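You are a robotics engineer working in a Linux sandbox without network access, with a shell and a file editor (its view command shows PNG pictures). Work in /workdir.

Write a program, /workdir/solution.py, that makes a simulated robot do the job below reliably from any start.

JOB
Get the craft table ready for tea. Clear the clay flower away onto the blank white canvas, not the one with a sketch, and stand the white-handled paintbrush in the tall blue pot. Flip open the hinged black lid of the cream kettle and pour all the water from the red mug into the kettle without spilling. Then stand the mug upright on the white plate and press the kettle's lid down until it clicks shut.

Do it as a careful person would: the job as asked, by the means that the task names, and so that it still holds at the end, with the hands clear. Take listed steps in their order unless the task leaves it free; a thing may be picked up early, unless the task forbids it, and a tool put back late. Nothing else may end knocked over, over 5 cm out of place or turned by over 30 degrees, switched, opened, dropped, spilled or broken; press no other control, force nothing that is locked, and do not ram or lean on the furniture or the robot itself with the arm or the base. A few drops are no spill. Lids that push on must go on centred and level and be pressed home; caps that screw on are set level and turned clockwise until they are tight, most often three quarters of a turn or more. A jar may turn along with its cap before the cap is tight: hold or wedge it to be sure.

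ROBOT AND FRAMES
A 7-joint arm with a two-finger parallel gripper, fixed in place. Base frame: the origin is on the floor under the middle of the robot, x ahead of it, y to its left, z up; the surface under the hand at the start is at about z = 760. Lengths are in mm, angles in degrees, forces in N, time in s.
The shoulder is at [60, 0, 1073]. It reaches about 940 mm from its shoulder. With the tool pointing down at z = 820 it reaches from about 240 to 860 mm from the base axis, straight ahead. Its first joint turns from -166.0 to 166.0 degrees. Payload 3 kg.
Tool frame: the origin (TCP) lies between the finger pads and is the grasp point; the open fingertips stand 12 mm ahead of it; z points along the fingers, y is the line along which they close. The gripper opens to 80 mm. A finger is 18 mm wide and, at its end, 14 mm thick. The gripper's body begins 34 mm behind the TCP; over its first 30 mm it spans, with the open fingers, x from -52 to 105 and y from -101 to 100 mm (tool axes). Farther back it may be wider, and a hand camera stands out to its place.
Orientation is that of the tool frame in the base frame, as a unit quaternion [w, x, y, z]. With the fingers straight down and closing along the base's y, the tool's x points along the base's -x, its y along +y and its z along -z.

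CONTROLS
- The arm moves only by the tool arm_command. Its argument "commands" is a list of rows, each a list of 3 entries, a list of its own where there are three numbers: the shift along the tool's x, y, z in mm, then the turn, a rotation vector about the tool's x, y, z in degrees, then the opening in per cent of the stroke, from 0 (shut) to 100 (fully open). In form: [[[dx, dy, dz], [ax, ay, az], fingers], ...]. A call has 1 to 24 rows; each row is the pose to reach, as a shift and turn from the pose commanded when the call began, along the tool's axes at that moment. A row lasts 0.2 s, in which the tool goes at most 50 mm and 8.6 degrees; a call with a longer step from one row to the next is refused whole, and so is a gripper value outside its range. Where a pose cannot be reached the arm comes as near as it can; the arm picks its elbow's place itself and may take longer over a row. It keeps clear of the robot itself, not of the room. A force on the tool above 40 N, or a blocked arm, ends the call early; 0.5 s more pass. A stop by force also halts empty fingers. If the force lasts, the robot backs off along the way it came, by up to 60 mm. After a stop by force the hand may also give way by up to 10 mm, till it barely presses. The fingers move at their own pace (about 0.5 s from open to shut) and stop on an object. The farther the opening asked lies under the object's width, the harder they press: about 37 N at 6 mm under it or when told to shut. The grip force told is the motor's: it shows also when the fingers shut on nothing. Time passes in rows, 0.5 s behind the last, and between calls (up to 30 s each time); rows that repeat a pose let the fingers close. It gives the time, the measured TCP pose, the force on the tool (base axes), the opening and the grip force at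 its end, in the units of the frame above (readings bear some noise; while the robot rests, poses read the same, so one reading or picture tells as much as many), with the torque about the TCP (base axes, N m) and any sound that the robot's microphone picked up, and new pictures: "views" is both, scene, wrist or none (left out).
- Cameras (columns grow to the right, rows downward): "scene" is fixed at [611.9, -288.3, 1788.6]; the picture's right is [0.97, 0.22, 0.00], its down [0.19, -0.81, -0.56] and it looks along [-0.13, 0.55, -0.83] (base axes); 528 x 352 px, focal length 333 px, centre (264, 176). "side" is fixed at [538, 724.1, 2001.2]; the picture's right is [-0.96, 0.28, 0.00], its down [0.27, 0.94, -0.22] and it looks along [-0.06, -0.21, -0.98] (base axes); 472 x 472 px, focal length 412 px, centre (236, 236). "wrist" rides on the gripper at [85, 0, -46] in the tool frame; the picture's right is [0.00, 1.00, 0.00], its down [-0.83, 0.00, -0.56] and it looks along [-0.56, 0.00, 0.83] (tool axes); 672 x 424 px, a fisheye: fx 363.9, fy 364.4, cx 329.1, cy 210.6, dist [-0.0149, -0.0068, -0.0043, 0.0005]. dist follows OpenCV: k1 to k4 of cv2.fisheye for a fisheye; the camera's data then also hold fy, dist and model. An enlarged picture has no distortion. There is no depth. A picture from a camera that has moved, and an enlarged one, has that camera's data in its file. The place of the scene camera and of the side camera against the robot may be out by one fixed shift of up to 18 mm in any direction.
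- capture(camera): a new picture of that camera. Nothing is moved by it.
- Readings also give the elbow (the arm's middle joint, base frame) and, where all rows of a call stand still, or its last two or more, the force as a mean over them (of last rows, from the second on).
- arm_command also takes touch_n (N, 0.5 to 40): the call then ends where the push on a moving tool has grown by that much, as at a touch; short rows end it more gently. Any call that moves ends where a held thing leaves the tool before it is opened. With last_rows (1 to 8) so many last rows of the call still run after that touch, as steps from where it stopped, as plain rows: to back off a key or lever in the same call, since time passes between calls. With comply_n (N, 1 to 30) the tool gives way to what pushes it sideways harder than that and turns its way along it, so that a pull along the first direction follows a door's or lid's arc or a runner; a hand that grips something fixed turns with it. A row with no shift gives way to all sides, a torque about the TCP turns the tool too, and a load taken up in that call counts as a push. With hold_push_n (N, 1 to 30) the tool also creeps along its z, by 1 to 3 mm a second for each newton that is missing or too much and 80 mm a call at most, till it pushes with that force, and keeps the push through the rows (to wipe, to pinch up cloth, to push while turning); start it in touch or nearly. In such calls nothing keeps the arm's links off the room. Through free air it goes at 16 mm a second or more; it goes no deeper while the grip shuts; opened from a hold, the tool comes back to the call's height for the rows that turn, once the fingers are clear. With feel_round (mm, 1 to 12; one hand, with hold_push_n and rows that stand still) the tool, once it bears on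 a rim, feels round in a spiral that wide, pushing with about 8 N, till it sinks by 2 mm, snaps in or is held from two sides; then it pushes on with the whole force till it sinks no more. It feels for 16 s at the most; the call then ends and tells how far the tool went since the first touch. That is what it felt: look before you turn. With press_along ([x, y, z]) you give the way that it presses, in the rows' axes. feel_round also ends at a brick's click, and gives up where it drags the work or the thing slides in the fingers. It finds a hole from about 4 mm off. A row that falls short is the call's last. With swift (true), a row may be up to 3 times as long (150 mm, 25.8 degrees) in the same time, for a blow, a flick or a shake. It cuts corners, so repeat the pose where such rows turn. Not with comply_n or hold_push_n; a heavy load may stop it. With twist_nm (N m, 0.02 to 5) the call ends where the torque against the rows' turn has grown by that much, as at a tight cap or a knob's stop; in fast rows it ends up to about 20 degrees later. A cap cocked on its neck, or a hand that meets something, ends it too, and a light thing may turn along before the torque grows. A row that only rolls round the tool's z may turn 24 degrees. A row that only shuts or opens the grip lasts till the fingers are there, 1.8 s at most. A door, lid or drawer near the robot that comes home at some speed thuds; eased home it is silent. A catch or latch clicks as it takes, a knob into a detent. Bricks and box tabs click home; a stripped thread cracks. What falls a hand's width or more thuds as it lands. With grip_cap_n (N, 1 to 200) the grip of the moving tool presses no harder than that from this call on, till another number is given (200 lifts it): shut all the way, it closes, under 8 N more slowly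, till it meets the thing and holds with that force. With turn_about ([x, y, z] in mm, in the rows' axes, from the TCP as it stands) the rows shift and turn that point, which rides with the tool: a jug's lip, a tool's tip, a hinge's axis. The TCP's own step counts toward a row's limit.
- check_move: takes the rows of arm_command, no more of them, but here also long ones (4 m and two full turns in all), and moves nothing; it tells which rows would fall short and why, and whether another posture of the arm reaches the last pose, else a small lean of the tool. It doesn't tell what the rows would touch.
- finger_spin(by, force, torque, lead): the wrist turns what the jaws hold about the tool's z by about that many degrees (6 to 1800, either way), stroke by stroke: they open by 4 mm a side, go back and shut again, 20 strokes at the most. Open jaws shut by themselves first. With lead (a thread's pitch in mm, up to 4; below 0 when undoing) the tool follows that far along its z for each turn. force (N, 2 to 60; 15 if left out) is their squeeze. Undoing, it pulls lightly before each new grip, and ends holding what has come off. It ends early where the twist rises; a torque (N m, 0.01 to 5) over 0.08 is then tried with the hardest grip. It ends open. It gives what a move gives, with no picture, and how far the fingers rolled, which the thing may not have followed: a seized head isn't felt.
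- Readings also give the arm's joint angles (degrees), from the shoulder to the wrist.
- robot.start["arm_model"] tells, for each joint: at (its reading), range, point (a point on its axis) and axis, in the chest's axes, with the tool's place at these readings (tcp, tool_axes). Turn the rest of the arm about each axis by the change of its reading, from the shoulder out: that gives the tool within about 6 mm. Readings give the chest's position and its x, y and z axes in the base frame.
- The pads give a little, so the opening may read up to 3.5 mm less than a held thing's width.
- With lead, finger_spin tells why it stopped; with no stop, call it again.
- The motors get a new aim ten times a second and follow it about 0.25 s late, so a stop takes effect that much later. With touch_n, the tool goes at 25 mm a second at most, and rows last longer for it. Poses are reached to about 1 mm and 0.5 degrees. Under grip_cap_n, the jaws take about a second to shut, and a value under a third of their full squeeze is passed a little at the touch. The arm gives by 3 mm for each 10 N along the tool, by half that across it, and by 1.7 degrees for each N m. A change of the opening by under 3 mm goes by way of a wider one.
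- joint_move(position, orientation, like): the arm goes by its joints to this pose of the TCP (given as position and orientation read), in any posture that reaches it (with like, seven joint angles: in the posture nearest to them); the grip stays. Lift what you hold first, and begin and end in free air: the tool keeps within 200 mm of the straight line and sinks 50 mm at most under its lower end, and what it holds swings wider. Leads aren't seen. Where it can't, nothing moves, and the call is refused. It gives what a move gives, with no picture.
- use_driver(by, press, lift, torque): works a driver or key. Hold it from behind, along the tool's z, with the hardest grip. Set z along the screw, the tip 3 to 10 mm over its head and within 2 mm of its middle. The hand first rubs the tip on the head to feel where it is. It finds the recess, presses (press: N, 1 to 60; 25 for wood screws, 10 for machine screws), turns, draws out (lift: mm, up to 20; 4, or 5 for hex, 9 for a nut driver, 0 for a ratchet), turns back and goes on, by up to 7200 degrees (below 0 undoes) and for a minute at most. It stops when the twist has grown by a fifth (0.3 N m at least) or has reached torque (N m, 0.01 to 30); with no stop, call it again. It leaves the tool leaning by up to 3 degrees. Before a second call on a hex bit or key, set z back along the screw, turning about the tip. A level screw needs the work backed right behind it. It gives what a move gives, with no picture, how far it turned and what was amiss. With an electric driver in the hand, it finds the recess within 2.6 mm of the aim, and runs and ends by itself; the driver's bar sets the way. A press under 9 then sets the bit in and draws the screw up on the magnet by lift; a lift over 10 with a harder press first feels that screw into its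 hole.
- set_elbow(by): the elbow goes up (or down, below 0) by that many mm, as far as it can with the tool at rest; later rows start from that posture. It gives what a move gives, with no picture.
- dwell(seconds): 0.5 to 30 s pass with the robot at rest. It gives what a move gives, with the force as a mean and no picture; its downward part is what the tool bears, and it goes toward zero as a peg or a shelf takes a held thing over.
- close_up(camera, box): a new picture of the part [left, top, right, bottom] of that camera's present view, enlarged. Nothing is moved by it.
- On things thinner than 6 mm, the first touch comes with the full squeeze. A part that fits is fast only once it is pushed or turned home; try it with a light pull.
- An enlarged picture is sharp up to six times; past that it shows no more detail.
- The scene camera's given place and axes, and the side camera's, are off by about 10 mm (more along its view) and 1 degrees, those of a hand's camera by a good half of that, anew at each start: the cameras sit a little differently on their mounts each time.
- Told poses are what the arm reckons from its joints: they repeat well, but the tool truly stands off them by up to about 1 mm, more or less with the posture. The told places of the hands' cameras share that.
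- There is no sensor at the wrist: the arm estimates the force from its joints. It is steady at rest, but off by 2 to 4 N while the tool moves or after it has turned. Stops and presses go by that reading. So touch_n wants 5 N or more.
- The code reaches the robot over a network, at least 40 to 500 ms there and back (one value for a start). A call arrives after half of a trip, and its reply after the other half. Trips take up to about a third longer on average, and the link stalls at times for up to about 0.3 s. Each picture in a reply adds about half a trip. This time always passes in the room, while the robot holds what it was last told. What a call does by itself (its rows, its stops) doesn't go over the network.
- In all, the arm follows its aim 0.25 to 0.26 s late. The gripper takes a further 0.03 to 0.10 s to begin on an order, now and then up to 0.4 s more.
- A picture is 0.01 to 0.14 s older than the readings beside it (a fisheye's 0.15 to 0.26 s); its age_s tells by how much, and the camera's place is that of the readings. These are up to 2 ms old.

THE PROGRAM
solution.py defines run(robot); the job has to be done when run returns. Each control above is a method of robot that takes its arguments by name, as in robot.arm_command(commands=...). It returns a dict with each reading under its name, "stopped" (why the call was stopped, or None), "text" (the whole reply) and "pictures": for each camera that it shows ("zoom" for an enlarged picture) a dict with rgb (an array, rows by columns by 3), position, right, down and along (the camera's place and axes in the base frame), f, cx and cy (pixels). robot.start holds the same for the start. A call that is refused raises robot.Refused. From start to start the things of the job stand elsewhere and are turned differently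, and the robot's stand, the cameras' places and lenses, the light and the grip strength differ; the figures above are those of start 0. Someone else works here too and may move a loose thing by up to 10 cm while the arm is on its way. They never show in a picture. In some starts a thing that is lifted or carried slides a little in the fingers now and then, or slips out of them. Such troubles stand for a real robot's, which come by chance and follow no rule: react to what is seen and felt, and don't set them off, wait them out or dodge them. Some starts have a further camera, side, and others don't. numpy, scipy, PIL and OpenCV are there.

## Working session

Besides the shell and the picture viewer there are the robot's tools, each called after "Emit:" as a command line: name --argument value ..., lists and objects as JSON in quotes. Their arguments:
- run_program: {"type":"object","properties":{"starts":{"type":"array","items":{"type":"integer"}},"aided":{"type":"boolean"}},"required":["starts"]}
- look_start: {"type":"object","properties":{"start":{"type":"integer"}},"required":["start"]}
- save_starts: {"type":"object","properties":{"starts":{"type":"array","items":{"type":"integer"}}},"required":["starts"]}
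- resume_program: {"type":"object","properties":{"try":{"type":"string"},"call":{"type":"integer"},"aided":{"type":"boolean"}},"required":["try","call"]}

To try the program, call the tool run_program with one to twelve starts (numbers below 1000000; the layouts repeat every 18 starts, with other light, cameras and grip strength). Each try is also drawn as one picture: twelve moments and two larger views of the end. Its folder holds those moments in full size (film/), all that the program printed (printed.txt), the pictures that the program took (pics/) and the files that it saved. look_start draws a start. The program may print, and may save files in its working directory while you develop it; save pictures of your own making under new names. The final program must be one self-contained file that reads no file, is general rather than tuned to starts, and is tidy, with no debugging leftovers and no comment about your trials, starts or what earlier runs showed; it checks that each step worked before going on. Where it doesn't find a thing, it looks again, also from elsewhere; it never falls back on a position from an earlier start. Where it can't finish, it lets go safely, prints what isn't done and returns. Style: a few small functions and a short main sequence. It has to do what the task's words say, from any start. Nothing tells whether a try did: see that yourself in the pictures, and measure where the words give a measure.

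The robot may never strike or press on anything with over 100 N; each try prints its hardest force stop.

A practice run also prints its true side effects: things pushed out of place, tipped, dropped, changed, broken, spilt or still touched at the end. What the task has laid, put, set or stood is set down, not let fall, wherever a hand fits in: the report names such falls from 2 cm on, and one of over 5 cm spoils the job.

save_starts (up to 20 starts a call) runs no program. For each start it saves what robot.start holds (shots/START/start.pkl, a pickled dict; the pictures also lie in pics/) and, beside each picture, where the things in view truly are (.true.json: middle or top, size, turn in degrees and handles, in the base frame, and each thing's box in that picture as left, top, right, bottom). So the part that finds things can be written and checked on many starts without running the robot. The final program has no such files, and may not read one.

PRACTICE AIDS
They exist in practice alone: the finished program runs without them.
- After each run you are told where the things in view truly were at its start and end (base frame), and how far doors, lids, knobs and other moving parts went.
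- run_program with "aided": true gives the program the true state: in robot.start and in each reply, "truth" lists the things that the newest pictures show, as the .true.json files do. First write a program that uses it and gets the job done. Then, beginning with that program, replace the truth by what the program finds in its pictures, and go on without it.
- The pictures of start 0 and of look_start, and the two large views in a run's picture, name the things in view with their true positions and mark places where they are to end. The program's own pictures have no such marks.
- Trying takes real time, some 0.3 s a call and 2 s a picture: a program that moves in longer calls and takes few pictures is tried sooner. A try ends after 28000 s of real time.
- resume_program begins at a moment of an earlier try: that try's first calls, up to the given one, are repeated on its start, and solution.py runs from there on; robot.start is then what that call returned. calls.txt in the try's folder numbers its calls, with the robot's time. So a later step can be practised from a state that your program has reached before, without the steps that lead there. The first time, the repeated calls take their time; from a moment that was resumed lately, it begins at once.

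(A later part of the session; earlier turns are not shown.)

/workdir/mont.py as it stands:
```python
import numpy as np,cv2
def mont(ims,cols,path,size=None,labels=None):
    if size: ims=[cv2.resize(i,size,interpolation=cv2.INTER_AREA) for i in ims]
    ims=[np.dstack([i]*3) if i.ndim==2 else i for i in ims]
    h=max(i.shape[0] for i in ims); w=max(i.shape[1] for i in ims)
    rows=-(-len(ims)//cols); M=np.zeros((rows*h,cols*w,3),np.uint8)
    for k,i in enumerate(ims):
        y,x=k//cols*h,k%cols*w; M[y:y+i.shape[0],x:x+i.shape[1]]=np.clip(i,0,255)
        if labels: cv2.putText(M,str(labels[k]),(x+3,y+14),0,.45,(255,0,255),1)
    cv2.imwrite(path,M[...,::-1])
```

```bash
cd /workdir && cat src/30_view.py src/40_things.py
```

```text
# ---------------------------------------------------------------- pictures

class View:
    """A picture with its camera's geometry. The hand and what it holds are masked out."""

    def __init__(self, picture, tool, riding, mount, cast):
        self.picture, self.tool, self.riding = picture, tool, riding
        self.rgb = np.ascontiguousarray(picture["rgb"])
        self.focal = np.array([picture["f"], picture.get("fy", picture["f"])])
        self.middle = np.array([picture["cx"], picture["cy"]])
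        self.bend = picture.get("dist")
        self.told = shift(picture["position"])
        self.told[:3, :3] = np.transpose([picture[axis] for axis in ("right", "down", "along")])
        self.adjust(mount, cast)

    def mounted(self, mount):
        """The camera's pose if it sits on the hand shifted and turned by these six numbers."""
        error = shift(mount[:3]) @ turn(mount[3:], 1)
        return self.tool @ error @ np.linalg.inv(self.tool) @ self.told

    def adjust(self, mount, cast):
        self.pose = self.mounted(mount)
        towards = carried(np.linalg.inv(self.pose) @ self.tool, self.riding[:, :3])
        limit = np.sqrt(np.maximum(0, norm(towards) ** 2 - self.riding[:, 3] ** 2))
        free = (self.rays(self.lattice()) @ towards.T < limit).all(axis=-1)
        free = cv2.resize(np.float32(free), self.rgb.shape[1::-1])
        balanced = np.minimum(self.rgb / cast, 255 / cast.max())
        self.layers = np.float32(np.dstack([balanced / np.percentile(balanced.max(axis=-1), 95), free]))

    def lattice(self):
        """Every fourth pixel."""
        return np.dstack(np.meshgrid(*(np.arange(1.5, length, 4) for length in self.rgb.shape[1::-1])))

    def rays(self, pixels):
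        """Unit rays in the camera's own axes."""
        flat = (pixels - self.middle) / self.focal
        if self.bend is not None:
            flat = cv2.fisheye.undistortPoints(flat.reshape(1, -1, 2), np.eye(3), self.bend).reshape(flat.shape)
        return unit(np.concatenate([flat, np.ones_like(flat[..., :1])], axis=-1))

    def pixels(self, x, y, z):
        """The column and the row at which points of the base frame show."""
        right, down, along = (row[0] * x + (row[1] * y + (row[2] * z + row[3]))
                              for row in np.linalg.inv(self.pose)[:3].tolist())
        scale = 1 / np.maximum(along, 1)
        if self.bend is not None:
            radius = np.sqrt(right * right + down * down) + 1e-6
            angle = np.arctan(radius * scale)
            scale = angle / radius * np.polyval(np.float32([*self.bend[::-1], 1]), angle * angle)
        return [np.float32(np.clip(side * scale * f + c, -9, 9999))
                for side, f, c in zip((right, down), self.focal.tolist(), self.middle.tolist())]

    def plan(self, middle, cells, step):
        """The picture as seen from straight above on a level square (rows along y), and where that is in view."""
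        side = np.float32(np.arange(-cells, cells + 1) * step)
        x, y, z = middle.tolist()
        blur = 0.4 * step * self.focal[0] / norm(middle - place(self.pose))
        layers = cv2.GaussianBlur(self.layers, (0, 0), blur) if blur > 0.5 else self.layers
        found = cv2.remap(layers, *self.pixels(x + side[None], y + side[:, None], z), cv2.INTER_LINEAR)
        return found[..., :3], found[..., 3] > 0.98


def colour_cast(views):
    """The tint that grey and white things have in these pictures."""
    colours = np.vstack([view.rgb[::3, ::3].reshape(-1, 3) for view in views]).astype(float)
    colours = colours[(colours.min(axis=1) > 90) & (colours.max(axis=1) < 235)]
    colours, cast = colours / colours[:, 1:2], np.ones(3)
    for spread in (0.28, 0.16, 0.12):
        cast = np.median(colours[np.ptp(colours / cast, axis=1) < spread], axis=0)
    return cast


def calibrate(views):
    """How the camera sits on the hand: the mount with which rays to the same features meet."""
    sift, features, pairs = cv2.SIFT_create(1500, contrastThreshold=0.02), [], []
    for view in views:
        spots, looks = sift.detectAndCompute(cv2.cvtColor(view.rgb, cv2.COLOR_RGB2GRAY), np.uint8(view.layers[..., 3]))
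        features.append((view.rays(cv2.KeyPoint_convert(spots)), looks))

    def misses(mount, pairs):
        poses, out = [view.mounted(mount) for view in views], []
        for i, j, rays_i, rays_j in pairs:
            a, b = rays_i @ poses[i][:3, :3].T, rays_j @ poses[j][:3, :3].T
            base = unit(place(poses[j]) - place(poses[i]))
            across_a, across_b = np.cross(base, a), np.cross(base, b)
            out.append(np.degrees((across_a * b).sum(axis=1) / np.hypot(norm(across_a), norm(across_b))))
        return np.concatenate(out)

    for i, j in itertools.combinations(range(len(views)), 2):
        matches = [(best.queryIdx, best.trainIdx) for best, second in
                   cv2.BFMatcher().knnMatch(features[i][1], features[j][1], k=2) if best.distance < 0.7 * second.distance]
        if len(matches) >= 10:
            a, b = (features[k][0][list(rows)] for k, rows in zip((i, j), zip(*matches)))
            likely = abs(misses(np.zeros(6), [(i, j, a, b)])) < 2
            pairs.append((i, j, a[likely], b[likely]))
    mount = np.zeros(6)
    for loss in ("soft_l1", "cauchy"):
        mount = least_squares(misses, mount, loss=loss, f_scale=0.08, args=(pairs,)).x
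    return mount


def raised_points(view, others):
    """Points of whatever stands up from the table, found as the height at which the views agree."""
    eye, size = place(view.pose), view.rgb.shape[1::-1]
    rays = view.rays(view.lattice()) @ view.pose[:3, :3].T
    slope = np.float32(rays / np.maximum(-rays[..., 2:], 0.1))
    heights = np.arange(-8, 310, 6)

    def pattern(source, height):
        points = np.float32(eye + slope * (eye[2] - TABLE - height))
        spots = [cv2.resize(side, size) for side in source.pixels(*np.moveaxis(points, -1, 0))]
        red, _, _, shown = cv2.split(cv2.remap(source.layers, *spots, cv2.INTER_LINEAR))
        detail = cv2.log(cv2.GaussianBlur(red + 0.15, (0, 0), 1))
        return detail - cv2.blur(detail, (9, 9)), cv2.erode(shown, np.ones((13, 13))) > 0.98

    def overlap(a, b):
        return cv2.blur(a * b, (9, 9))

    own, seen = pattern(view, 0)
    strength, agreement = overlap(own, own), []
    for height in heights:
        votes = np.array([shown * overlap(own, other) / np.sqrt(strength * overlap(other, other) + 2e-8)
                          for other, shown in (pattern(source, height) for source in others)])
        agreement.append((votes.sum(axis=0) - votes.min(axis=0)) / (len(votes) - 1))
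    best, score = heights[np.argmax(agreement, axis=0)], np.max(agreement, axis=0)
    rival = np.max([(abs(best - height) > 20) * votes for height, votes in zip(heights, agreement)], axis=0)
    sure = seen & (score > 0.75) & (score > rival + 0.15) & (best > 30) & (best < heights[-1])
    points = eye + cv2.resize(slope, size)[sure] * (eye[2] - TABLE - best[sure, None])
    cells, counts = np.unique(np.round(points / 6), axis=0, return_counts=True)
    cells = 6 * cells[counts > 3]
    return cells[cKDTree(cells).query_ball_point(cells, 15, return_length=True) > 5]


# ---------------------------------------------------------------- what the things look like

def ramp(value, zero, one):
    return np.clip((value - zero) / (one - zero), 0, 1)


def brightness(r, g, b):
    return np.maximum(np.maximum(r, g), b) + 0.02


def saturation(r, g, b):
    return 1 - (np.minimum(np.minimum(r, g), b) + 0.02) / brightness(r, g, b)


def white(*rgb):
    return ramp(saturation(*rgb), 0.26, 0.16) * ramp(brightness(*rgb), 0.35, 0.8)


def grey(*rgb):
    return ramp(saturation(*rgb), 0.36, 0.22)


def black(*rgb):
    return ramp(saturation(*rgb), 0.4, 0.25) * ramp(brightness(*rgb), 0.62, 0.42)


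def red(r, g, b):
    return ramp(r / (g + 0.02), 1.4, 1.9)


def blue(r, g, b):
    return ramp((b - r) / (b + 0.05), 0.06, 0.18) * ramp(g / (b + 0.01), 0.6, 0.75) * ramp(b, 0.85, 0.65)


def clay(r, g, b):
    warmth = (r - b) / (r + 0.02)
    return ramp(warmth, -0.03, 0.06) * ramp(warmth, 0.28, 0.2) * ramp(g, 0.3, 0.55)


def orange(r, g, b):
    return ramp((r - g - abs(g - b)) / (r + 0.1), 0.02, 0.16)


def slope(channel):
    level = cv2.GaussianBlur(np.log(channel + 0.15), (0, 0), 0.7)
    return cv2.Sobel(level, -1, 1, 0) + 1j * cv2.Sobel(level, -1, 0, 1)


def edges(*rgb):
    """The strength of edges, with their direction as a doubled angle in the complex plane."""
    slopes = [slope(channel) for channel in rgb]
    energy = sum(abs(s) ** 2 for s in slopes)
    return sum(s ** 2 for s in slopes) / (0.6 * energy + 0.4 * cv2.dilate(energy, np.ones((5, 5))) + 0.03)


def whitening(r, g, b):
    """The direction in which the picture gets whiter, in the complex plane."""
    rise = slope((g + b) / 2)
    return rise / (abs(rise) + 0.15)


Cue = namedtuple("Cue", "test points normals order")


def patch(colour, *points):
    """A cue: these points, all at one height, show this colour."""
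    return Cue(colour, np.vstack(points), np.zeros(len(np.vstack(points))), 0)


def outline(*curves):
    """A cue: edges run along these curves, all at one height."""
    along = np.vstack([np.gradient(curve, axis=0) for curve in curves])
    return Cue(edges, np.vstack(curves), bearing(along) + 90, 2)


def stripe(*sides):
    """A cue: a light stripe runs along the x axis between these lines."""
    return Cue(whitening, np.vstack(sides), -90 * np.sign(np.vstack(sides)[:, 1]), 1)


def both_sides(a, b, count):
    line = np.linspace(a, b, count)
    return line, line * (1, -1, 1)


def petal_arcs():
    return [petal[:3] + ring(petal[3], 0, 9, bearing(petal) - 100, bearing(petal) + 100) for petal in PETALS]


def tube(bottom, top, height):
    return np.vstack([ring(radius, level, 40) for radius, level in np.linspace((bottom, 0), (top, height), 14)])


PETALS = np.array([(8.4, 30.4, 14, 11), (-18.4, 27, 14, 9.5), (-25, -3, 14, 12.5),
                   (-5.6, -27, 14, 13.5), (20.6, -18, 14, 12.5), (24, 10.4, 14, 10.5)])
NOTCHES = ((1.6, -0.7, 39, 69), (-0.6, 5.2, 170, 68), (4.5, 2.6, 105, 76))
BRUSH_END = np.array([-179.0, 0, 3.5])
CANVAS_HEIGHT, POT_HEIGHT = 17, 95
MUG_HEIGHT, MUG_RADIUS = 95, 39
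MUG_HANDLE = np.array([(48, 0, 76), (60, 0, 74), (70, 0, 65), (73, 0, 52), (68, 0, 36), (54, 0, 22)], float)
KETTLE_RIM, LID_OPEN = 196, 82
HINGE, KNOB = np.array([-60.0, 0, 199]), np.array([14.5, 0, 221])


def lid_turn(angle):
    return shift(HINGE) @ turn(-Y, angle) @ shift(-HINGE)


def kettle_body(lid_angle):
    lid = np.vstack([ring(radius, level) for radius, level in ((58, 199), (50, 192), (35, 194), (18, 194), (35, 205))])
    lid = np.vstack([np.minimum(lid, (42, 99, 999)), KNOB + ring(11, 4, 8)])
    handle = [*both_sides((-65, 9, 186), (-132, 9, 184), 8), *both_sides((-138, 8, 175), (-138, 8, 45), 12)]
    spout_and_switch = [*both_sides((42, 41, 196), (79, 3, 196), 7), (-55, -82, 0) + tube(20, 20, 30)]
    return np.vstack([tube(78, 59, KETTLE_RIM), carried(lid_turn(lid_angle), lid), *handle, *spout_and_switch])


class Thing:
    """A thing's looks and shape about its foot, and its pose once it is found.

    The first cue does not depend on how the thing is turned, and a match counts from the score enough on.
    feet lists the heights above the table at which the thing may lie, and symmetry is the turn after which
    it looks the same (0 if it is round)."""

    def __init__(self, name, cues, enough, body, symmetry=360, feet=(0,)):
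        self.name, self.cues, self.enough, self.body, self.symmetry, self.feet = name, cues, enough, body, symmetry, feet
        self.size = max(norm(cue.points[:, :2]).max() for cue in cues)
        self.pose = None
        self.clutter = np.zeros((0, 3))

    @property
    def yaw(self):
        return bearing(self.pose[:3, 0])

    def point(self, local):
        return carried(self.pose, np.array([local], float))[0]

    def top(self):
        return self.point(self.cues[1].points.mean(axis=0))


def describe_things():
    corners = np.array([(100, 75, 17), (-100, 75, 17), (-100, -75, 17), (100, -75, 17)], float)
    sides = [np.linspace(a, b, 16)[1:-1] for a, b in zip(corners, np.roll(corners, 1, axis=0))]
    flower = [patch(clay, ring(8, 14, 6), ring(22, 14, 12)), outline(*petal_arcs()), patch(clay, PETALS[:, :3])]
    canvas = [patch(white, ring(35, 17, 8), ring(68, 17, 24)), outline(*sides)]
    brush = [patch(orange, ring(1, 3.5, 3)), outline(*both_sides((-5, 3.1, 3.5), (-175, 2.7, 3.5), 30)),
             stripe(*both_sides((-45, 3, 3.5), (-175, 2.7, 3.5), 20)),
             patch(white, np.linspace((-45, 0, 3.5), (-175, 0, 3.5), 24)), patch(orange, (-5, 0, 3.5), (5, 0, 3.5))]
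    pot = [patch(blue, ring(12, 60, 6), ring(24, 60, 12)), outline(ring(35, 94), ring(31, 94)),
           patch(blue, ring(20, 10, 12))]
    kettle = [outline(ring(58.5, 197, 48)), patch(grey, ring(20, 197, 8), ring(42, 197, 16)),
              patch(black, *both_sides((-82, 5, 180), (-125, 5, 180), 6)),
              outline(*both_sides((-80, 11, 177), (-122, 11, 177), 8)),
              outline(*both_sides((47, 35, 195), (74, 10, 195), 8))]
    mug = [outline(ring(37.7, 95)), patch(grey, ring(15, 95, 6), ring(31, 95, 16)), patch(red, ring(42, 60)),
           patch(red, *both_sides((66, 4, 62), (72, 4, 62), 2))]
    plate = [outline(ring(99, 19, 60)), patch(white, ring(45, 19, 8), ring(88, 19, 24))]
    return [Thing("flower", flower, 0.11, tube(40, 20, 35), feet=(12, 8, 0, 17)),
            Thing("canvas", canvas, 0.5, np.vstack(sides), symmetry=180),
            Thing("brush", brush, 0.14, np.linspace(BRUSH_END, (7, 0, 3.5), 20), feet=(8, 0, 17)),
            Thing("pot", pot, 0.17, tube(30, 36, POT_HEIGHT), symmetry=0, feet=(0, 8)),
            Thing("kettle", kettle, 0.025, kettle_body(0)),
            Thing("mug", mug, 0.04, np.vstack([tube(MUG_RADIUS, MUG_RADIUS, MUG_HEIGHT), MUG_HANDLE + 5 * X]), feet=(0, 7)),
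            Thing("plate", plate, 0.35, tube(70, 100, 20), symmetry=0)]


# ---------------------------------------------------------------- finding things

def evidence(views, test, middle, cells, step):
    """A cue's test on a level square, averaged over the views, and where any of them sees it."""
    total, weights = 0, 0
    for view in views:
        colour, shown = view.plan(middle, cells, step)
        shown = cv2.erode(np.float32(shown), np.ones((5, 5)))
        total, weights = total + shown * test(*cv2.split(colour)), weights + shown
    return (total / np.maximum(weights, max(1, len(views) / 3))).ravel(), (weights > 0).ravel()


def matches(views, thing, middle, reach, step, yaws):
    """Yields scores from 0 to 1 with the poses near a place that fit the thing's cues, best first."""
    span, cells = int(reach / step), int((reach + thing.size) / step) + 4
    width = 2 * cells + 1
    maps = [evidence(views, cue.test, middle + cue.points[0, 2] * Z, cells, step) for cue in thing.cues]

    def agreement(k, spots, yaw):
        (values, shown), (_, points, normals, order) = maps[k], thing.cues[k]
        offsets = np.rint(carried(turn(Z, yaw), points)[:, :2] / step).astype(int)
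        index = ((spots + cells) @ (1, width))[:, None] + offsets @ (1, width)
        found = (values[index] @ np.complex64(np.exp(-1j * order * np.radians(normals + yaw)))).real
        return np.maximum(found, 0) / np.maximum(shown[index].sum(axis=1), 0.3 * len(points))

    spots = np.mgrid[-span:span + 1, -span:span + 1].reshape(2, -1).T
    promise = agreement(0, spots, 0) * (norm(middle[:2] + spots * step) < REACH)
    spots = spots[np.argsort(-promise)[:3000 + len(spots) // 30]]
    scores = np.array([np.prod([agreement(k, spots, yaw) for k in range(len(maps))], axis=0) for yaw in yaws])
    best = scores.max(axis=0)
    while True:
        k = best.argmax()
        yield best[k], shift(middle + np.r_[spots[k] * step, 0]) @ turn(Z, yaws[scores[:, k].argmax()])
        best[norm(spots - spots[k]) * step < 60] = 0


def rough_matches(views, thing, middle, reach, step):
    yaws = np.arange(0, max(thing.symmetry, 1), max(1, np.degrees(1.3 * step / thing.size)))
    return matches(views, thing, middle, reach, step, yaws)


def fine_match(views, thing, pose, reach=6, feet=None):
    """The best score and pose close to a given one."""
    yaws = bearing(pose[:3, 0]) + (np.degrees(np.arange(-7, 8) / thing.size) if thing.symmetry else np.zeros(1))
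    levels = [pose[2, 3]] if feet is None else TABLE + np.array(feet)
    return max((next(matches(views, thing, np.r_[pose[:2, 3], level], reach, 0.8, yaws)) for level in levels),
               key=lambda match: match[0])



def pencil_marks(views, pose):
    """The share of the canvas at this pose that thin dark lines cover."""
    def thin_and_dark(r, g, b):
        level = cv2.GaussianBlur(np.log(g + 0.05), (0, 0), 1)
        return cv2.medianBlur(np.uint8(np.clip(200 + 100 * level, 0, 255)), 11) / 100 - 2 - level

    darkness = evidence(views, thin_and_dark, place(pose) + CANVAS_HEIGHT * Z, 50, 0.9)[0]
    return np.mean(darkness > 0.03)


def lid_angle(views, kettle):
    """How far the kettle's lid stands open: the angle at which it shows black in all views."""
    lid = np.vstack([ring(25, 201, 8), np.minimum(ring(50, 199, 20), (36, 99, 999))])

    def blackness(view, angle):
        spots = view.pixels(*carried(kettle.pose @ lid_turn(angle), lid).T[:, None])
        *rgb, shown = cv2.split(cv2.remap(view.layers, *spots, cv2.INTER_LINEAR))
        return np.mean(np.where(shown > 0.98, black(*rgb), 0.5))

    return LID_OPEN * (max(np.mean([blackness(view, angle) for view in views]) for angle in (76, 79, 82)) > 0.8)
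```

```bash
cd /workdir && cat src/50_plan.py src/60_scene.py
```

```text
# ---------------------------------------------------------------- choosing a way

Option = namedtuple("Option", "cost poses")


def room(obstacles, middles, radii):
    """For each set of balls, the smallest gap to the obstacles."""
    radii = np.broadcast_to(radii, middles.shape[1:2])
    return np.min([obstacles.query(middles[:, radii == r], distance_upper_bound=r + 40)[0].min(axis=1) - r
                   for r in set(radii)], axis=0)


def rehearse(chain, q, ways, riding, solid, untouchable):
    """For each way: its cost, its worst miss and its smallest gap, when the arm follows it from the postures q.

    The hand and the arm keep clear of all solid points, what rides with the hand of the untouchable ones."""
    total, misses, gaps = 0, [], []
    for a, b in zip(np.swapaxes(ways, 0, 1)[:-1], np.swapaxes(ways, 0, 1)[1:]):
        costs = []
        for part in np.linspace(0, 1, int(duration(a, b).max()) + 2)[1:]:
            tool = between(a, b, part)
            q, miss = chain.track(q, tool, 3)
            hand = carried(tool, HAND[:, :3])
            gap = np.min([room(solid, hand, HAND[:, 3]), room(solid, chain.forearm(q), FOREARM_RADIUS),
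                          room(untouchable, carried(tool, riding[:, :3]), riding[:, 3]),
                          (hand[..., 2] - HAND[:, 3]).min(axis=1) - TABLE - 8], axis=0)
            costs.append(chain.strain(q) + miss + np.maximum(0, (28 - gap) / 10) ** 3)
            misses.append(miss)
            gaps.append(gap)
        total = total + np.max(costs, axis=0)
    return total, np.max(misses, axis=0), np.min(gaps, axis=0)


def columns(points):
    """The points with all that lies under them, since what is seen from above may reach down to the table."""
    stack = np.vstack([points - depth * Z for depth in range(0, 320, 12)])
    return stack[stack[:, 2] > TABLE + 20]


# ---------------------------------------------------------------- the robot at the table

Hold = namedtuple("Hold", "thing grip width load sight")
EMPTY = Hold(None, None, 0, np.zeros((0, 4)), (-0.5, 0, 1))
EYE = np.array([85.0, 0, -46])
SURVEY = ((380, 510, 0, -15), (620, 420, 25, -20), (380, 510, 0, 5), (620, 420, -25, -10))


class Workplace:
    """What the robot knows of the table and of its own hand, and how it gets about."""

    def __init__(self, robot):
        self.robot, self.arm = robot, Arm(robot)
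        self.things = describe_things()
        self.flower, self.canvas, self.brush, self.pot, self.kettle, self.mug, self.plate = self.things
        self.mount, self.cast = np.zeros(6), np.ones(3)
        self.overview, self.way, self.hold, self.lid = [], [], EMPTY, 0

    def holds(self, thing):
        """Tells whether the thing is in the fingers. One that has slipped out is looked for under them."""
        if self.hold.thing and self.arm.width < self.hold.width / 2:
            self.let_go(40)
        return self.hold.thing is thing

    def let_go(self, width):
        self.hold.thing.pose = self.arm.pose @ self.hold.grip
        self.hold.thing.pose[2, 3] = TABLE
        self.hold = EMPTY
        self.arm.jaws(width)

    def riding(self):
        return np.vstack([fingers(self.arm.width), self.hold.load])

    def obstacles(self, clutter, *spared):
        bodies = [carried(thing.pose, thing.body) for thing in self.things
                  if thing.pose is not None and thing not in (self.hold.thing, *spared)]
        trunk = np.r_[self.arm.chain.points[0, :2], TABLE] + tube(110, 110, 450)
        return cKDTree(np.vstack([columns(clutter), trunk, *bodies]))

    def go(self, options, target, touch=False, low=False, beam=EMPTY.load):
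        """Picks the best of the ways at the target and goes to its beginning; gives its poses."""
        arm, steady = self.arm, self.hold.thing in (self.flower, self.mug)
        costs = np.array([option.cost for option in options])
        if steady:
            ways = np.array([[arm.pose, *([] if low else sweep(arm.pose, poses[0])), *poses] for _, poses in options])
            postures = np.tile(arm.joints, (len(ways), 1))
        else:
            ways = np.array([[sweep(poses[0], poses[0], 1)[0], *poses] for _, poses in options] * 3)
            swings = np.repeat([0, -35, 35], len(options))
            costs, postures = np.tile(costs, 3) + abs(swings) / 100, arm.chain.posture(ways[:, 0], swings)
        efforts, misses, gaps = rehearse(arm.chain, postures, ways, np.vstack([self.riding(), beam]),
                                         self.obstacles(target.clutter), self.obstacles(target.clutter, touch and target))
        best = np.argmin(costs + efforts + 1000 * (misses > 4))
        require(misses[best] <= 4, f"the {target.name} is out of reach")
        self.way = list(ways[best, -len(options[0].poses):])
        if steady and not low:
            arm.move(ways[best, 1], pace=0.6)
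            arm.move(*ways[best, 2:6], pace=0.6)
        elif not steady:
            self.swing_over(ways[best, 0], postures[best])
        arm.move(self.way[0], pace=0.6 if steady else 1)
        return self.way

    def swing_over(self, goal, posture):
        turned = abs(bearing(place(goal)) - bearing(place(self.arm.pose)))
        first, *stages, _ = sweep(self.arm.pose, goal, int(turned / 50) + 2)
        self.arm.move(first)
        for stage in stages:
            self.arm.swing_to(stage, self.arm.chain.posture(stage[None], 0)[0])
        self.arm.swing_to(goal, posture)

    def back_out(self):
        """Returns to the beginning of the present way from wherever on it the tool is."""
        here = self.arm.pose
        detours = [duration(a, here) + duration(here, b) - duration(a, b) for a, b in zip(self.way, self.way[1:])]
        if detours:
            nearest, *rest = self.way[np.argmin(detours)::-1]
            self.arm.move(nearest, pace=0.5)
            self.arm.move(nearest, *rest, pace=0.8)
        self.way = []

    def snap(self):
        self.robot.dwell(seconds=0.5)
        picture = self.robot.capture(camera="wrist")["pictures"]["wrist"]
        return View(picture, self.arm.pose, np.vstack([self.riding(), HAND[:9]]) + (0, 0, 0, 4), self.mount, self.cast)

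    def survey(self, first, last):
        """Takes pictures from high up between two bearings."""
        self.overview = []
        for around, (radius, height, twist, lean) in zip(np.linspace(first, last, 11), itertools.cycle(SURVEY)):
            goal = pointing(radius * heading(around) + (TABLE + height) * Z, around + twist, lean)
            if self.hold.thing in (self.flower, self.mug):
                goal = pointing(place(goal), around + 3 * twist, yaw_and_lean(self.arm.pose)[1])
                self.arm.move(*sweep(self.arm.pose, goal), pace=0.6)
            else:
                self.swing_over(goal, self.arm.chain.posture(goal[None], 0)[0])
            self.overview.append(self.snap())

    def sightings(self, thing):
        return rough_matches(self.overview, thing, np.array([350, 0, TABLE + thing.feet[0]]), 1000, 3)

    def take_stock(self):
        """Surveys the table, learns how the camera sits on the hand and notes where each thing seems to be."""
        self.survey(75, -50)
        self.mount, self.cast = calibrate(self.overview), colour_cast(self.overview)
        for view in self.overview:
            view.adjust(self.mount, self.cast)
        for thing in self.things:
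            thing.pose = next(self.sightings(thing))[1]

    def viewpoint(self, pose, point, distance):
        """The pose shifted so that the camera has a free view of the point."""
        eye = carried(pose, np.array([EYE + distance * unit(np.array(self.hold.sight))]))[0]
        return shift(point - eye) @ pose

    def look_round(self, thing):
        """Takes four pictures from close together above the place where the thing should be."""
        point, sight, options = thing.top(), unit(np.array(self.hold.sight)), []
        steady = self.hold.thing in (self.flower, self.mug)
        for lean in [yaw_and_lean(self.arm.pose)[1]] if steady else range(-20, 41, 10):
            for twist in range(-120, 121, 20):
                pose = pointing(point, bearing(point) + twist, lean)
                ray = pose[:3, :3] @ sight
                slant = np.degrees(np.arccos(-ray[2])) - (45 if thing is self.pot else 10)
                behind_lid = thing is self.kettle and max(0, ray @ thing.pose[:3, 0])
                distance = max(340, (TABLE + 385 - point[2]) / -ray[2])
                options.append(Option((slant / 15) ** 2 + (twist / 90) ** 2 + 12 * behind_lid ** 2,
                                      [self.viewpoint(pose, point, distance)]))
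        middle, = self.go(options, thing, touch=True, beam=balls(35, EYE + 120 * sight, EYE + 300 * sight, 6))
        views, outward = [self.snap()], bearing(place(middle))
        for inward, aside, up in ((15, 50, 0), (55, 0, 25), (25, -45, 10)):
            self.arm.move(shift(aside * heading(outward + 90) - inward * heading(outward) + up * Z) @ middle, pace=0.6)
            views.append(self.snap())
        return views

    def examine(self, thing):
        """Looks closely for the thing near where it should be; tells whether it is there."""
        views, near = self.look_round(thing), np.r_[thing.top()[:2], TABLE + thing.feet[0]]
        for _, rough in itertools.islice(rough_matches(views, thing, near, 200, 2), 3):
            score, pose = fine_match(views, thing, rough, feet=thing.feet)
            if score > thing.enough and not (thing is self.canvas and pencil_marks(views, pose) > 0.01):
                thing.pose = pose
                self.note_surroundings(thing, views)
                return True
        return False

    def note_surroundings(self, thing, views):
        if thing is self.kettle:
            self.lid = lid_angle(views, thing)
            thing.body = kettle_body(self.lid)
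        else:
            points = raised_points(views[0], views[1:])
            known = cKDTree(self.obstacles(points[:0]).data[:, :2])
            thing.clutter = points[(known.query(points[:, :2])[0] > 14) & (norm(points - thing.top()) > 45)]

    def find(self, thing):
        """Looks where the thing was last seen, then wherever the survey suggests, then surveys anew."""
        if self.examine(thing):
            return
        for bearings in (None, (-60, 85)):
            if bearings:
                self.survey(*bearings)
            for _, thing.pose in itertools.islice(self.sightings(thing), 3):
                if self.examine(thing):
                    return
        raise Setback(f"the {thing.name} is nowhere to be seen")

    def approach(self, thing, options, low=False):
        """Like go, but each way begins with a last look to see that the thing is still in its place.

        Of a way's first pose only the orientation counts. Gives the other poses, set right sideways."""
        distance = 170 + norm(thing.body[:, :2] - thing.body[:, :2].mean(axis=0)).max()
        look, *poses = self.go([Option(cost, [self.viewpoint(first, thing.top(), distance), *rest])
                                for cost, (first, *rest) in options], thing, touch=True, low=low)
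        score, seen = fine_match([self.snap()], thing, thing.pose, reach=12)
        require(score > thing.enough / 2 and apart(seen, thing.pose)[0] < 11, f"the {thing.name} is not where it was")
        drift = place(seen @ np.linalg.inv(thing.pose) @ poses[1]) - place(poses[1])
        self.way[1:] = [shift(look[:3, 1] * (look[:3, 1] @ drift)) @ pose for pose in poses]
        return self.way[1:]
```

```bash
cd /workdir && cat src/70_steps.py dev/trace.py
```

```text
# ---------------------------------------------------------------- picking up and setting down

def pick_up(work, thing, grips, opening, force, widths):
    """Takes the thing with the best of the grips, each a cost and a tool pose; gives the thing's pose in the hand."""
    arm = work.arm
    arm.jaws(opening)
    above, grip = work.approach(thing, [Option(cost, [pose, backed(raised(pose, 30), 20), pose]) for cost, pose in grips])
    arm.move(above, pace=0.6)
    for aside in (0, 2.5, -2.5):
        arm.move(raised(grip @ shift(aside * Y), 24), pace=0.3)
        if not arm.feel(raised(grip @ shift(aside * Y), -4), 6):
            break
        arm.move(raised(arm.pose, 1.5))
        if arm.pose[2, 3] < grip[2, 3] + 7:
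            break
    else:
        raise Setback(f"a finger came down on the {thing.name}")
    arm.jaws(0, force)
    require(widths[0] < arm.width < widths[1], f"the fingers missed the {thing.name}")
    return np.linalg.inv(arm.pose) @ thing.pose


def lift(work, thing, grip, shape, sight):
    load = np.c_[carried(grip, shape[:, :3]), shape[:, 3]]
    work.hold = Hold(thing, grip, work.arm.width, load, sight)
    work.back_out()
    require(work.holds(thing), f"the {thing.name} slipped out")


def set_down(work, pose, opening):
    """Lowers what is held until it rests, at about this pose, and opens the fingers."""
    arm, thing = work.arm, work.hold.thing
    touched = arm.feel(raised(pose, -12), 6)
    if not touched or arm.pose[2, 3] > pose[2, 3] + 8:
        touched = arm.feel(raised(pose, -25), 8)
    require(work.holds(thing), f"the {thing.name} slipped out")
    require(touched and arm.pose[2, 3] < pose[2, 3] + 35, f"the {thing.name} did not come to rest")
    work.let_go(opening)


def resting_ways(work, spots):
    """Ways to stand what is held on one of the spots, each a cost and a point, turned in any direction."""
    options = []
    for (cost, spot), yaw in itertools.product(spots, range(0, 360, 15)):
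        pose = shift(spot) @ turn(Z, yaw) @ np.linalg.inv(work.hold.grip)
        options.append(Option(cost + apart(work.arm.pose, pose)[1] / 200, [pose, raised(pose, 45), pose]))
    return options


# ---------------------------------------------------------------- the steps of the job

def take_flower(work):
    flower = work.flower
    grips = [((width - 68) / 2 + abs(lean - 10) / 20, backed(flower.pose @ pointing((x, y, 7), across + side, lean), 7))
             for x, y, across, width in NOTCHES for side in (-90, 90) for lean in range(-20, 31, 5)]
    grip = pick_up(work, flower, grips, 80, 25, (45, 79))
    lift(work, flower, grip, np.c_[ring(24, 16, 8), np.full(8, 18)], (-0.3, 0, 1))


def clear_flower(work):
    """lay the clay flower on the blank canvas"""
    flower, canvas = work.flower, work.canvas
    work.find(canvas)
    if not work.holds(flower):
        work.find(flower)
        take_flower(work)
    middle = canvas.top()
    spots = [(0.3, middle), (0, middle + 15 * heading(bearing(middle - work.pot.top())))]
    above, pose = work.approach(canvas, resting_ways(work, spots), low=True)
    work.arm.move(above, raised(pose, 25), pace=0.5)
    set_down(work, pose, 80)
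    work.back_out()
    work.examine(flower)
    require(max(abs(place(np.linalg.inv(canvas.pose) @ flower.pose)[:2]) - (60, 35)) < 0, "it is not well on the canvas")


def take_brush(work):
    brush = work.brush
    grips = [(abs(along + 60) / 25 + abs(lean + 30) / 15, brush.pose @ pointing((along, 0, 15), 0, lean))
             for along in (-45, -60, -75) for lean in (-30, -20, -10, 0)]
    grip = pick_up(work, brush, grips, 32, 200, (3, 11))
    lift(work, brush, grip, np.c_[brush.body, np.full(len(brush.body), 5)], (-0.4, 0.3, 1))


def potting_ways(work):
    options, floor = [], work.pot.point((0, 0, 4))
    for twist, tilt in itertools.product(range(-90, 91, 10), (0, 8, 16)):
        yaw = bearing(floor) + twist
        standing = shift(floor - 0.8 * tilt * heading(yaw)) @ turn(Z, yaw) @ turn(Y, -90 + tilt) @ shift(-BRUSH_END)
        pose = standing @ np.linalg.inv(work.hold.grip)
        above = shift(0.8 * tilt * heading(yaw)) @ raised(pose, POT_HEIGHT + 20)
        options.append(Option(abs(twist) / 90 + tilt / 16, [pointing(floor, yaw, 20), above, pose, backed(pose, 90)]))
    return options


def stand_brush(work):
    """stand the white-handled paintbrush in the blue pot"""
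    work.find(work.pot)
    if not work.holds(work.brush):
        work.find(work.brush)
        take_brush(work)
    above, pose, away = work.approach(work.pot, potting_ways(work))
    work.arm.move(above, pace=0.7)
    set_down(work, pose, 50)
    work.brush.pose = None
    work.arm.move(away, pace=0.4)
    work.way = []
    work.find(work.pot)


def knob_ways(work, angles):
    """Ways to come at the lid's knob and lead it through these angles."""
    options = []
    for side, first, last in itertools.product((1, -1), (-10, 0, 10), (30, 40)):
        def holding(angle):
            knob = carried(lid_turn(angle), KNOB[None])[0]
            lean = side * (first + (last - first) * angle / LID_OPEN)
            return work.kettle.pose @ backed(pointing(knob, 90 - 90 * side, lean), 3)

        poses = [holding(angle) for angle in angles]
        options.append(Option(abs(first) / 20, [holding(0), backed(poses[0], 60), *poses, backed(poses[-1], 70)]))
    return options


def lead_lid(work, first, last):
    """Takes the lid by its knob and turns it from one angle to another."""
    arm = work.arm
    work.kettle.body = kettle_body(0)
    arm.jaws(48)
    before, grip, *arc, _ = work.approach(work.kettle, knob_ways(work, np.linspace(first, last, 12)))
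    arm.move(before)
    require(not arm.feel(grip), "a finger came down on the lid")
    arm.jaws(0, 18)
    require(15 < arm.width < 30, "the fingers missed the lid's knob")
    arm.move(*arc, pace=0.3)
    arm.jaws(48)
    work.way = []
    arm.move(backed(arm.pose, 70), pace=0.5)


def open_lid(work):
    """flip the kettle's lid open"""
    work.find(work.kettle)
    if work.lid < 60:
        lead_lid(work, 0, LID_OPEN - 1)
        work.find(work.kettle)
    require(work.lid >= 60, "the lid did not stay open")


def take_mug(work):
    mug = work.mug
    grips = [(abs(handle - 200) / 150 + abs(lean - 30) / 15,
              mug.pose @ turn(Z, -side * handle) @ pointing((0, side * (MUG_RADIUS - 2.5), MUG_HEIGHT - 7), 0, lean))
             for side in (-1, 1) for handle in range(140, 281, 20) for lean in (22, 30)]
    grip = pick_up(work, mug, grips, 34, 200, (2.5, 12))
    shape = np.vstack([balls(MUG_RADIUS, 39 * Z, 56 * Z, 2), np.c_[MUG_HANDLE, np.full(len(MUG_HANDLE), 9)],
                       *(np.c_[ring(31, level, 14), np.full(14, 9)] for level in (8, 88))])
    lift(work, mug, grip, shape, (-0.25, -grip[1, 3] / 60, 1))


def pouring_ways(work):
    """Ways to tip the mug about its lip over the kettle's mouth."""
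    grip, options = work.hold.grip, []
    ahead = yaw_and_lean(np.linalg.inv(grip))[0]
    from_lip = shift((-MUG_RADIUS, 0, -MUG_HEIGHT)) @ turn(Z, -ahead) @ np.linalg.inv(grip)
    for yaw, height in itertools.product(range(0, 360, 10), (40, 65, 95, 125)):
        lip = work.kettle.point((6, 0, KETTLE_RIM)) - 14 * heading(yaw)
        poses = [shift(lip + max(height, least) * Z) @ turn(Z, yaw) @ turn(Y, tilt) @ from_lip
                 for tilt, least in ((0, 105 + height), (30, 75 + height / 1.5), (55, 50 + height / 1.5), (75, 50), (95, 0), (118, 0))]
        options.append(Option(height / 30, poses))
    return options


def pour_water(work):
    """pour the water from the red mug into the kettle"""
    if not work.holds(work.mug):
        work.find(work.mug)
        take_mug(work)
    work.find(work.kettle)
    require(work.lid >= 60, "the lid is not open")
    way = work.go(pouring_ways(work), work.kettle)
    work.arm.move(*way[1:3], pace=0.6)
    for pose in way[3:]:
        work.arm.move(pose, pace=0.3)
    work.robot.dwell(seconds=3)
    require(work.holds(work.mug), "the mug slipped out")
    work.back_out()


def stand_mug(work):
    """stand the mug on the white plate"""
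    mug, plate = work.mug, work.plate
    if not work.holds(mug):
        work.find(mug)
        take_mug(work)
    work.find(plate)
    middle = plate.point((0, 0, 6))
    spots = [(back / 10, middle - back * heading(bearing(middle))) for back in (0, 14)]
    above, pose = work.approach(plate, resting_ways(work, spots))
    work.arm.move(above, raised(pose, 28), pace=0.6)
    set_down(work, pose, 34)
    work.back_out()
    work.find(mug)
    require(norm((place(mug.pose) - middle)[:2]) < 35, "the mug is not well on the plate")


def shut_lid(work):
    """press the kettle's lid shut"""
    arm = work.arm
    work.find(work.kettle)
    if work.lid > 40:
        arm.sounds = ""
        lead_lid(work, LID_OPEN - 1, 3)
    arm.jaws(0)
    knob = work.kettle.point(KNOB + 16 * Z)
    presses = [pointing(knob, yaw) for yaw in range(0, 360, 30)]
    above, pose = work.approach(work.kettle, [Option(apart(arm.pose, pose)[1] / 90, [pose, raised(pose, 35), pose])
                                              for pose in presses])
    arm.move(above)
    pressed = arm.feel(raised(pose, -10), 15)
    work.back_out()
    require(pressed and "click" in arm.sounds, "no click was heard")


# ---------------------------------------------------------------- the job

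def attempt(step, work):
    """Tries a step until it has worked, drawing back after each setback; tells whether it did."""
    for _ in range(3):
        try:
            if work.holds(None):
                work.arm.jaws(work.arm.width + 25)
            work.back_out()
            step(work)
            return True
        except Setback as trouble:
            print(f"Setback while trying to {step.__doc__}: {trouble}")
    return False


def run(robot):
    work = Workplace(robot)
    work.take_stock()
    for step in (clear_flower, stand_brush, open_lid, pour_water, stand_mug, shut_lid):
        if not attempt(step, work):
            print("Not done:", step.__doc__)
            return

# ---- dev tracing
import pickle as _pk, time as _tm, sys as _sys
np.set_printoptions(precision=1,suppress=True,linewidth=200)
_R=[0]; _T={}; _LOG=[]; _N=[0,0.0]
def note(*a): print('[%d %.0fs]'%tuple(_N),*a,file=open('notes.txt','a'))
_NM={'flower':'clay flower','canvas':'blank canvas','brush':'flat paintbrush','pot':'brush pot','plate':'side plate','mug':'mug','kettle':'kettle'}
def _true(name):
    t=_T.get(_NM[name])
    if not t: return None
    c=np.array(t.get('centre',t.get('top')),float); y=t['yaw']; c[2]=t.get('foot_top_z',[760])[0]
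    if name=='flower': y+=180
    if name=='brush': c+=86*heading(y)
    if name=='mug': c-=19*heading(y)
    if name=='kettle': y+=180; c+=30*heading(y)
    return shift(c)@turn(Z,y)
def _err(p,th):
    q=_true(th.name)
    if q is None: return 'at(%.0f,%.0f,%.0f|%.0f)'%(*place(p),bearing(p[:3,0]))
    sym=th.symmetry; dy=wrapped(bearing(p[:3,0])-bearing(q[:3,0])); dy=0 if not sym else wrapped(dy*360/sym)*sym/360
    return 'err(%.1f,%.1f,%.0f|%.1f)'%(*(place(p)-place(q)),dy)
class _Spy:
    def __init__(s,r):
        s.r=r; s.start=r.start; s.Refused=r.Refused; s.see(r.start)
    def see(s,o):
        for t in o.get('truth') or []:
            if 'centre' not in t or t['name'] in('paint cap','tea biscuit'): continue
            old=_T.get(t['name']); _T[t['name']]=t
            h=_W and _W[0].hold.thing
            if h and _NM[h.name]==t['name']:
                if 'position' in o:
                    rel=Rotation.from_quat(np.roll(o['orientation'],-1)).inv().apply(np.subtract(t['centre'],o['position']))
                    if norm(rel-_R[0])>2.5: note('   INHAND',h.name,rel,'tilt',t['tilt'],'z',t['centre'][2],'w',o['gripper_width']); _R[0]=rel
            elif old and norm(np.subtract(t['centre'],old['centre']))>4: note('   TRUTH',t['name'],old['centre'],old.get('yaw'),'->',t['centre'],t.get('yaw'),'tilt',t.get('tilt'),t.get('now',''))
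    def __getattr__(s,n):
        def f(**k):
            _N[0]+=1
            try: o=getattr(s.r,n)(**k)
            except s.Refused as e: note('REFUSED',n,e); raise
            _N[1]=o.get('time',_N[1]); s.see(o)
            if o.get('stopped') or o.get('heard') or ('grip_cap_n' in k and k['commands'][0][2]==0):
                note('  ',n[:3],{a:b for a,b in k.items() if a.endswith('_n')},'z',o.get('position',[0]*3)[2],'w',o.get('gripper_width'),'F',o.get('contact_force'),str(o.get('stopped') or '').replace('the force on the tool changed by as much as was asked','touch').split(';')[0][:70],o.get('heard',''))
            return o
        return f
def _wrap(name,after,owner=None):
    g=globals(); f=getattr(owner,name) if owner else g[name]
    def w(*a,**k):
        t=_tm.process_time(); r=f(*a,**k); after(r,_tm.process_time()-t,*a,**k); return r
    w.__doc__=f.__doc__
    if owner: setattr(owner,name,w)
    else: g[name]=w
_wrap('fine_match',lambda r,t,v,th,*a,**k: note('match',th.name,len(v),'%.3f'%r[0],_err(r[1],th)))
_wrap('pencil_marks',lambda r,t,*a: note('pencil %.4f'%r))
_wrap('lid_angle',lambda r,t,*a: note('lid',r))
_wrap('calibrate',lambda r,t,*a: note('mount',r.round(2).tolist()))
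def _reh(r,t,chain,q,ways,*a):
    L=_sys._getframe(2).f_locals; c=L['costs']; b=np.argmin(c+r[0]+1000*(r[1]>4)); p=ways[b,-1]; y,l=yaw_and_lean(p)
    note('plan',L['target'].name,_sys._getframe(3).f_code.co_name,'n',len(q),'%.1fs pref %.1f effort %.1f miss %.1f gap %.0f'%(t,c[b],r[0][b],r[1][b],min(r[2][b],99)),'twist %.0f lean %.0f'%(wrapped(y-bearing(place(p))),l),place(p).round())
_wrap('rehearse',_reh)
_wrap('snap',lambda v,t,w: _LOG.append((_N[0],_sys._getframe(2).f_code.co_name,getattr(_sys._getframe(2).f_locals.get('thing'),'name',''),v.picture,v.tool,v.riding,dict(_T))),Workplace)
_wrap('take_stock',lambda r,t,w: note('stock %.0fs'%t,*[th.name+' '+_err(th.pose,th) for th in w.things]) or _W.append(w),Workplace)
_wrap('attempt',lambda r,t,step,w: note('=====',step.__name__,r))
_W=[]; _run=run; _req=require
def require(c,trouble):
    if not c: note('SETBACK',trouble)
    _req(c,trouble)
def run(robot):
    try: _run(_Spy(robot))
    except Exception:
        import traceback; note('CRASH',traceback.format_exc()[-900:]); print('CRASH')
    finally:
        w=_W[0]; _pk.dump((_LOG,w.mount,w.cast,{k:v for k,v in robot.start.items() if k!='pictures'},{t.name:t.clutter for t in w.things}),open('log.pkl','wb'))
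```

```bash
cd /workdir && cat dev/lib2.py dev/cache.py dev/show.py nt.sh; cat dev/lib.py | head -60; ls cache/kettle | head -50; df -h /workdir | tail -1; du -sh runs cache
```

```text
exec(open('/workdir/dev/lib.py').read())
def load2(d):
    L,m,c,st,cl=pickle.load(open(d+'/log.pkl','rb'))
    return [(n,f,name,View(p,t,r,m,c),T) for n,f,name,p,t,r,T in L],st,cl
def draw(v,pts,im,c):
    u,w=v.pixels(*pts.T)
    for a,b in zip(u,w): cv2.circle(im,(int(round(a)),int(round(b))),1,c,-1)
def groups(L):
    G=[]; i=0
    while i<len(L):
        k=4 if L[i][1]=='look_round' else 1
        if L[i][1]!='survey' and i+k<=len(L): G.append((L[i+k-1][0],L[i][2],[l[3] for l in L[i:i+k]],L[i+k-1][4]))
        i+=k
    return G
def cached(name,pat='*'):
    for f in sorted(glob.glob(f'/workdir/cache/{name}/{pat}.pkl')):
        g,m,c,T=pickle.load(open(f,'rb')); yield f.split('/')[-1][:-4],[View(*x,m,c) for x in g],T
def cue_values(vs,th,pose,step=.8):
    out=[]; yaw=bearing(pose[:3,0]); cells=int(th.size/step)+4
    for cue in th.cues:
        v,sh=evidence(vs,cue.test,place(pose)+cue.points[0,2]*Z,cells,step); o=np.rint(carried(turn(Z,yaw),cue.points)[:,:2]/step).astype(int); i=(o+cells)@(1,2*cells+1)
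        out.append((v[i]@np.exp(-1j*cue.order*np.radians(cue.normals+yaw))).real/max(sh[i].sum(),.3*len(i)))
    return np.array(out)
def crop(v,p,r,size=200):
    u,w=(float(a) for a in v.pixels(*p)); k=r*v.focal[0]/norm(p-place(v.pose))
    return cv2.warpAffine(v.rgb,np.array([[2*k/size,0,u-k],[0,2*k/size,w-k]]),(size,size),flags=cv2.WARP_INVERSE_MAP|cv2.INTER_LINEAR)
def aimed(v,p):
    u,w=v.pixels(*p); return 30<u<640 and 20<w<330 and norm(p-place(v.pose))<520
# splits logs into per-thing caches: cache/<thing>/<run>_<call>.pkl
exec(open('/workdir/dev/lib2.py').read())
for d in sys.argv[1:]:
    L,m,c,st,cl=pickle.load(open(d+'/log.pkl','rb'))[:5]; i=0; r=d.split('/')[-1].replace('_start','s')
    os.makedirs('cache/run',exist_ok=True); pickle.dump((st,cl,L[10][-1]),open(f'cache/run/{r}.pkl','wb'))
    while i<len(L):
        k={'look_round':4,'survey':11}.get(L[i][1],1); g=L[i:i+k]; i+=k
        if len(g)<k: break
        name=g[0][2] if g[0][1] in('look_round','approach') else g[0][1]; os.makedirs('cache/'+name,exist_ok=True)
        pickle.dump(([x[3:6] for x in g],m,c,g[-1][-1]),open(f'cache/{name}/{r}_{g[-1][0]}.pkl','wb'))
# usage: show.py run:call run:call ...   (picture taken at or just before that call)
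exec(open('/workdir/dev/lib2.py').read())
ims=[];C={}
for a in sys.argv[1:]:
    r,n=a.split(':'); d=glob.glob('/workdir/runs/'+r.replace('s','_start'))[0]
    if d not in C: C={d:pickle.load(open(d+'/log.pkl','rb'))}
    ims.append([l for l in C[d][0] if l[0]<=int(n)][-1][3]['rgb'])
mont(ims,3 if len(ims)!=4 else 2,'/workdir/v/a.png',(480,303),sys.argv[1:])
sed -E "s/^(go|fo) \[[^]]*\] -> //; s/\.0([],])/\1/g; s/\. / /g; s/ +/ /g; s/'//g; s/None \{\}//; s/, /,/g" $1/notes.txt | cut -c1-${2:-200}
import glob,pickle,sys,time,os
sys.path.insert(0,'/workdir')
from mont import mont
for f in sorted(glob.glob('/workdir/src/*.py')): exec(compile(open(f).read(),f,'exec'))
np.set_printoptions(precision=2,suppress=True,linewidth=200)
def load(d):
    L,T,st=pickle.load(open(d+'/log.pkl','rb'))
    m=np.load(d+'/mount.npy') if os.path.exists(d+'/mount.npy') else np.zeros(6)
    V={n:View(p,t,np.vstack([fingers(w),HAND[:9]])+[0,0,0,4],m,np.ones(3)) for n,p,t,w in L}
    cast=colour_cast(list(V.values())[:9])
    for v in V.values(): v.adjust(m,cast)
    return V,T,st
def u8(c): return np.ascontiguousarray(np.uint8(np.clip(c*240,0,255)))
def true_pose(T,name):
    n={'flower':'clay flower','canvas':'blank canvas','brush':'flat paintbrush','pot':'brush pot','plate':'side plate'}.get(name,name); t=T[n]
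    c=np.array(t.get('centre',t.get('top')),float); y=t['yaw']; c[2]=t.get('foot_top_z',[760])[0]
    if name=='flower': y+=180
    if name=='brush': c+=86*heading(y)
    if name=='mug': c-=19*heading(y)
    if name=='kettle': y+=180; c+=30*heading(y)
    return shift(c)@turn(Z,y)
def err(p,q,sym=360):
    dy=wrapped(bearing(p[:3,0])-bearing(q[:3,0])); dy=0 if not sym else wrapped(dy*360/sym)*sym/360
    return '(%.1f,%.1f,%.0f|%.1f)'%(*(place(p)-place(q)),dy)
009s0_293.pkl
009s0_299.pkl
009s0_320.pkl
009s0_361.pkl
009s0_375.pkl
009s0_440.pkl
009s0_446.pkl
009s0_458.pkl
010s10_190.pkl
010s10_196.pkl
010s10_217.pkl
010s11_217.pkl
010s11_223.pkl
010s11_244.pkl
010s11_258.pkl
010s11_273.pkl
010s11_287.pkl
010s11_346.pkl
010s11_361.pkl
010s11_375.pkl
010s11_390.pkl
010s11_405.pkl
010s11_420.pkl
010s11_434.pkl
010s11_493.pkl
010s11_508.pkl
010s11_522.pkl
010s11_537.pkl
010s11_552.pkl
010s11_567.pkl
010s11_581.pkl
010s11_640.pkl
010s11_655.pkl
010s11_669.pkl
010s16_189.pkl
010s16_195.pkl
010s16_216.pkl
010s16_230.pkl
010s16_244.pkl
010s16_258.pkl
010s16_316.pkl
010s16_330.pkl
010s16_344.pkl
010s16_359.pkl
010s16_374.pkl
010s16_388.pkl
010s16_402.pkl
010s16_460.pkl
010s16_474.pkl
010s16_515.pkl
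/dev/vda        252G  4.4G   77G   6% /
2.0G	runs
1004M	cache
```

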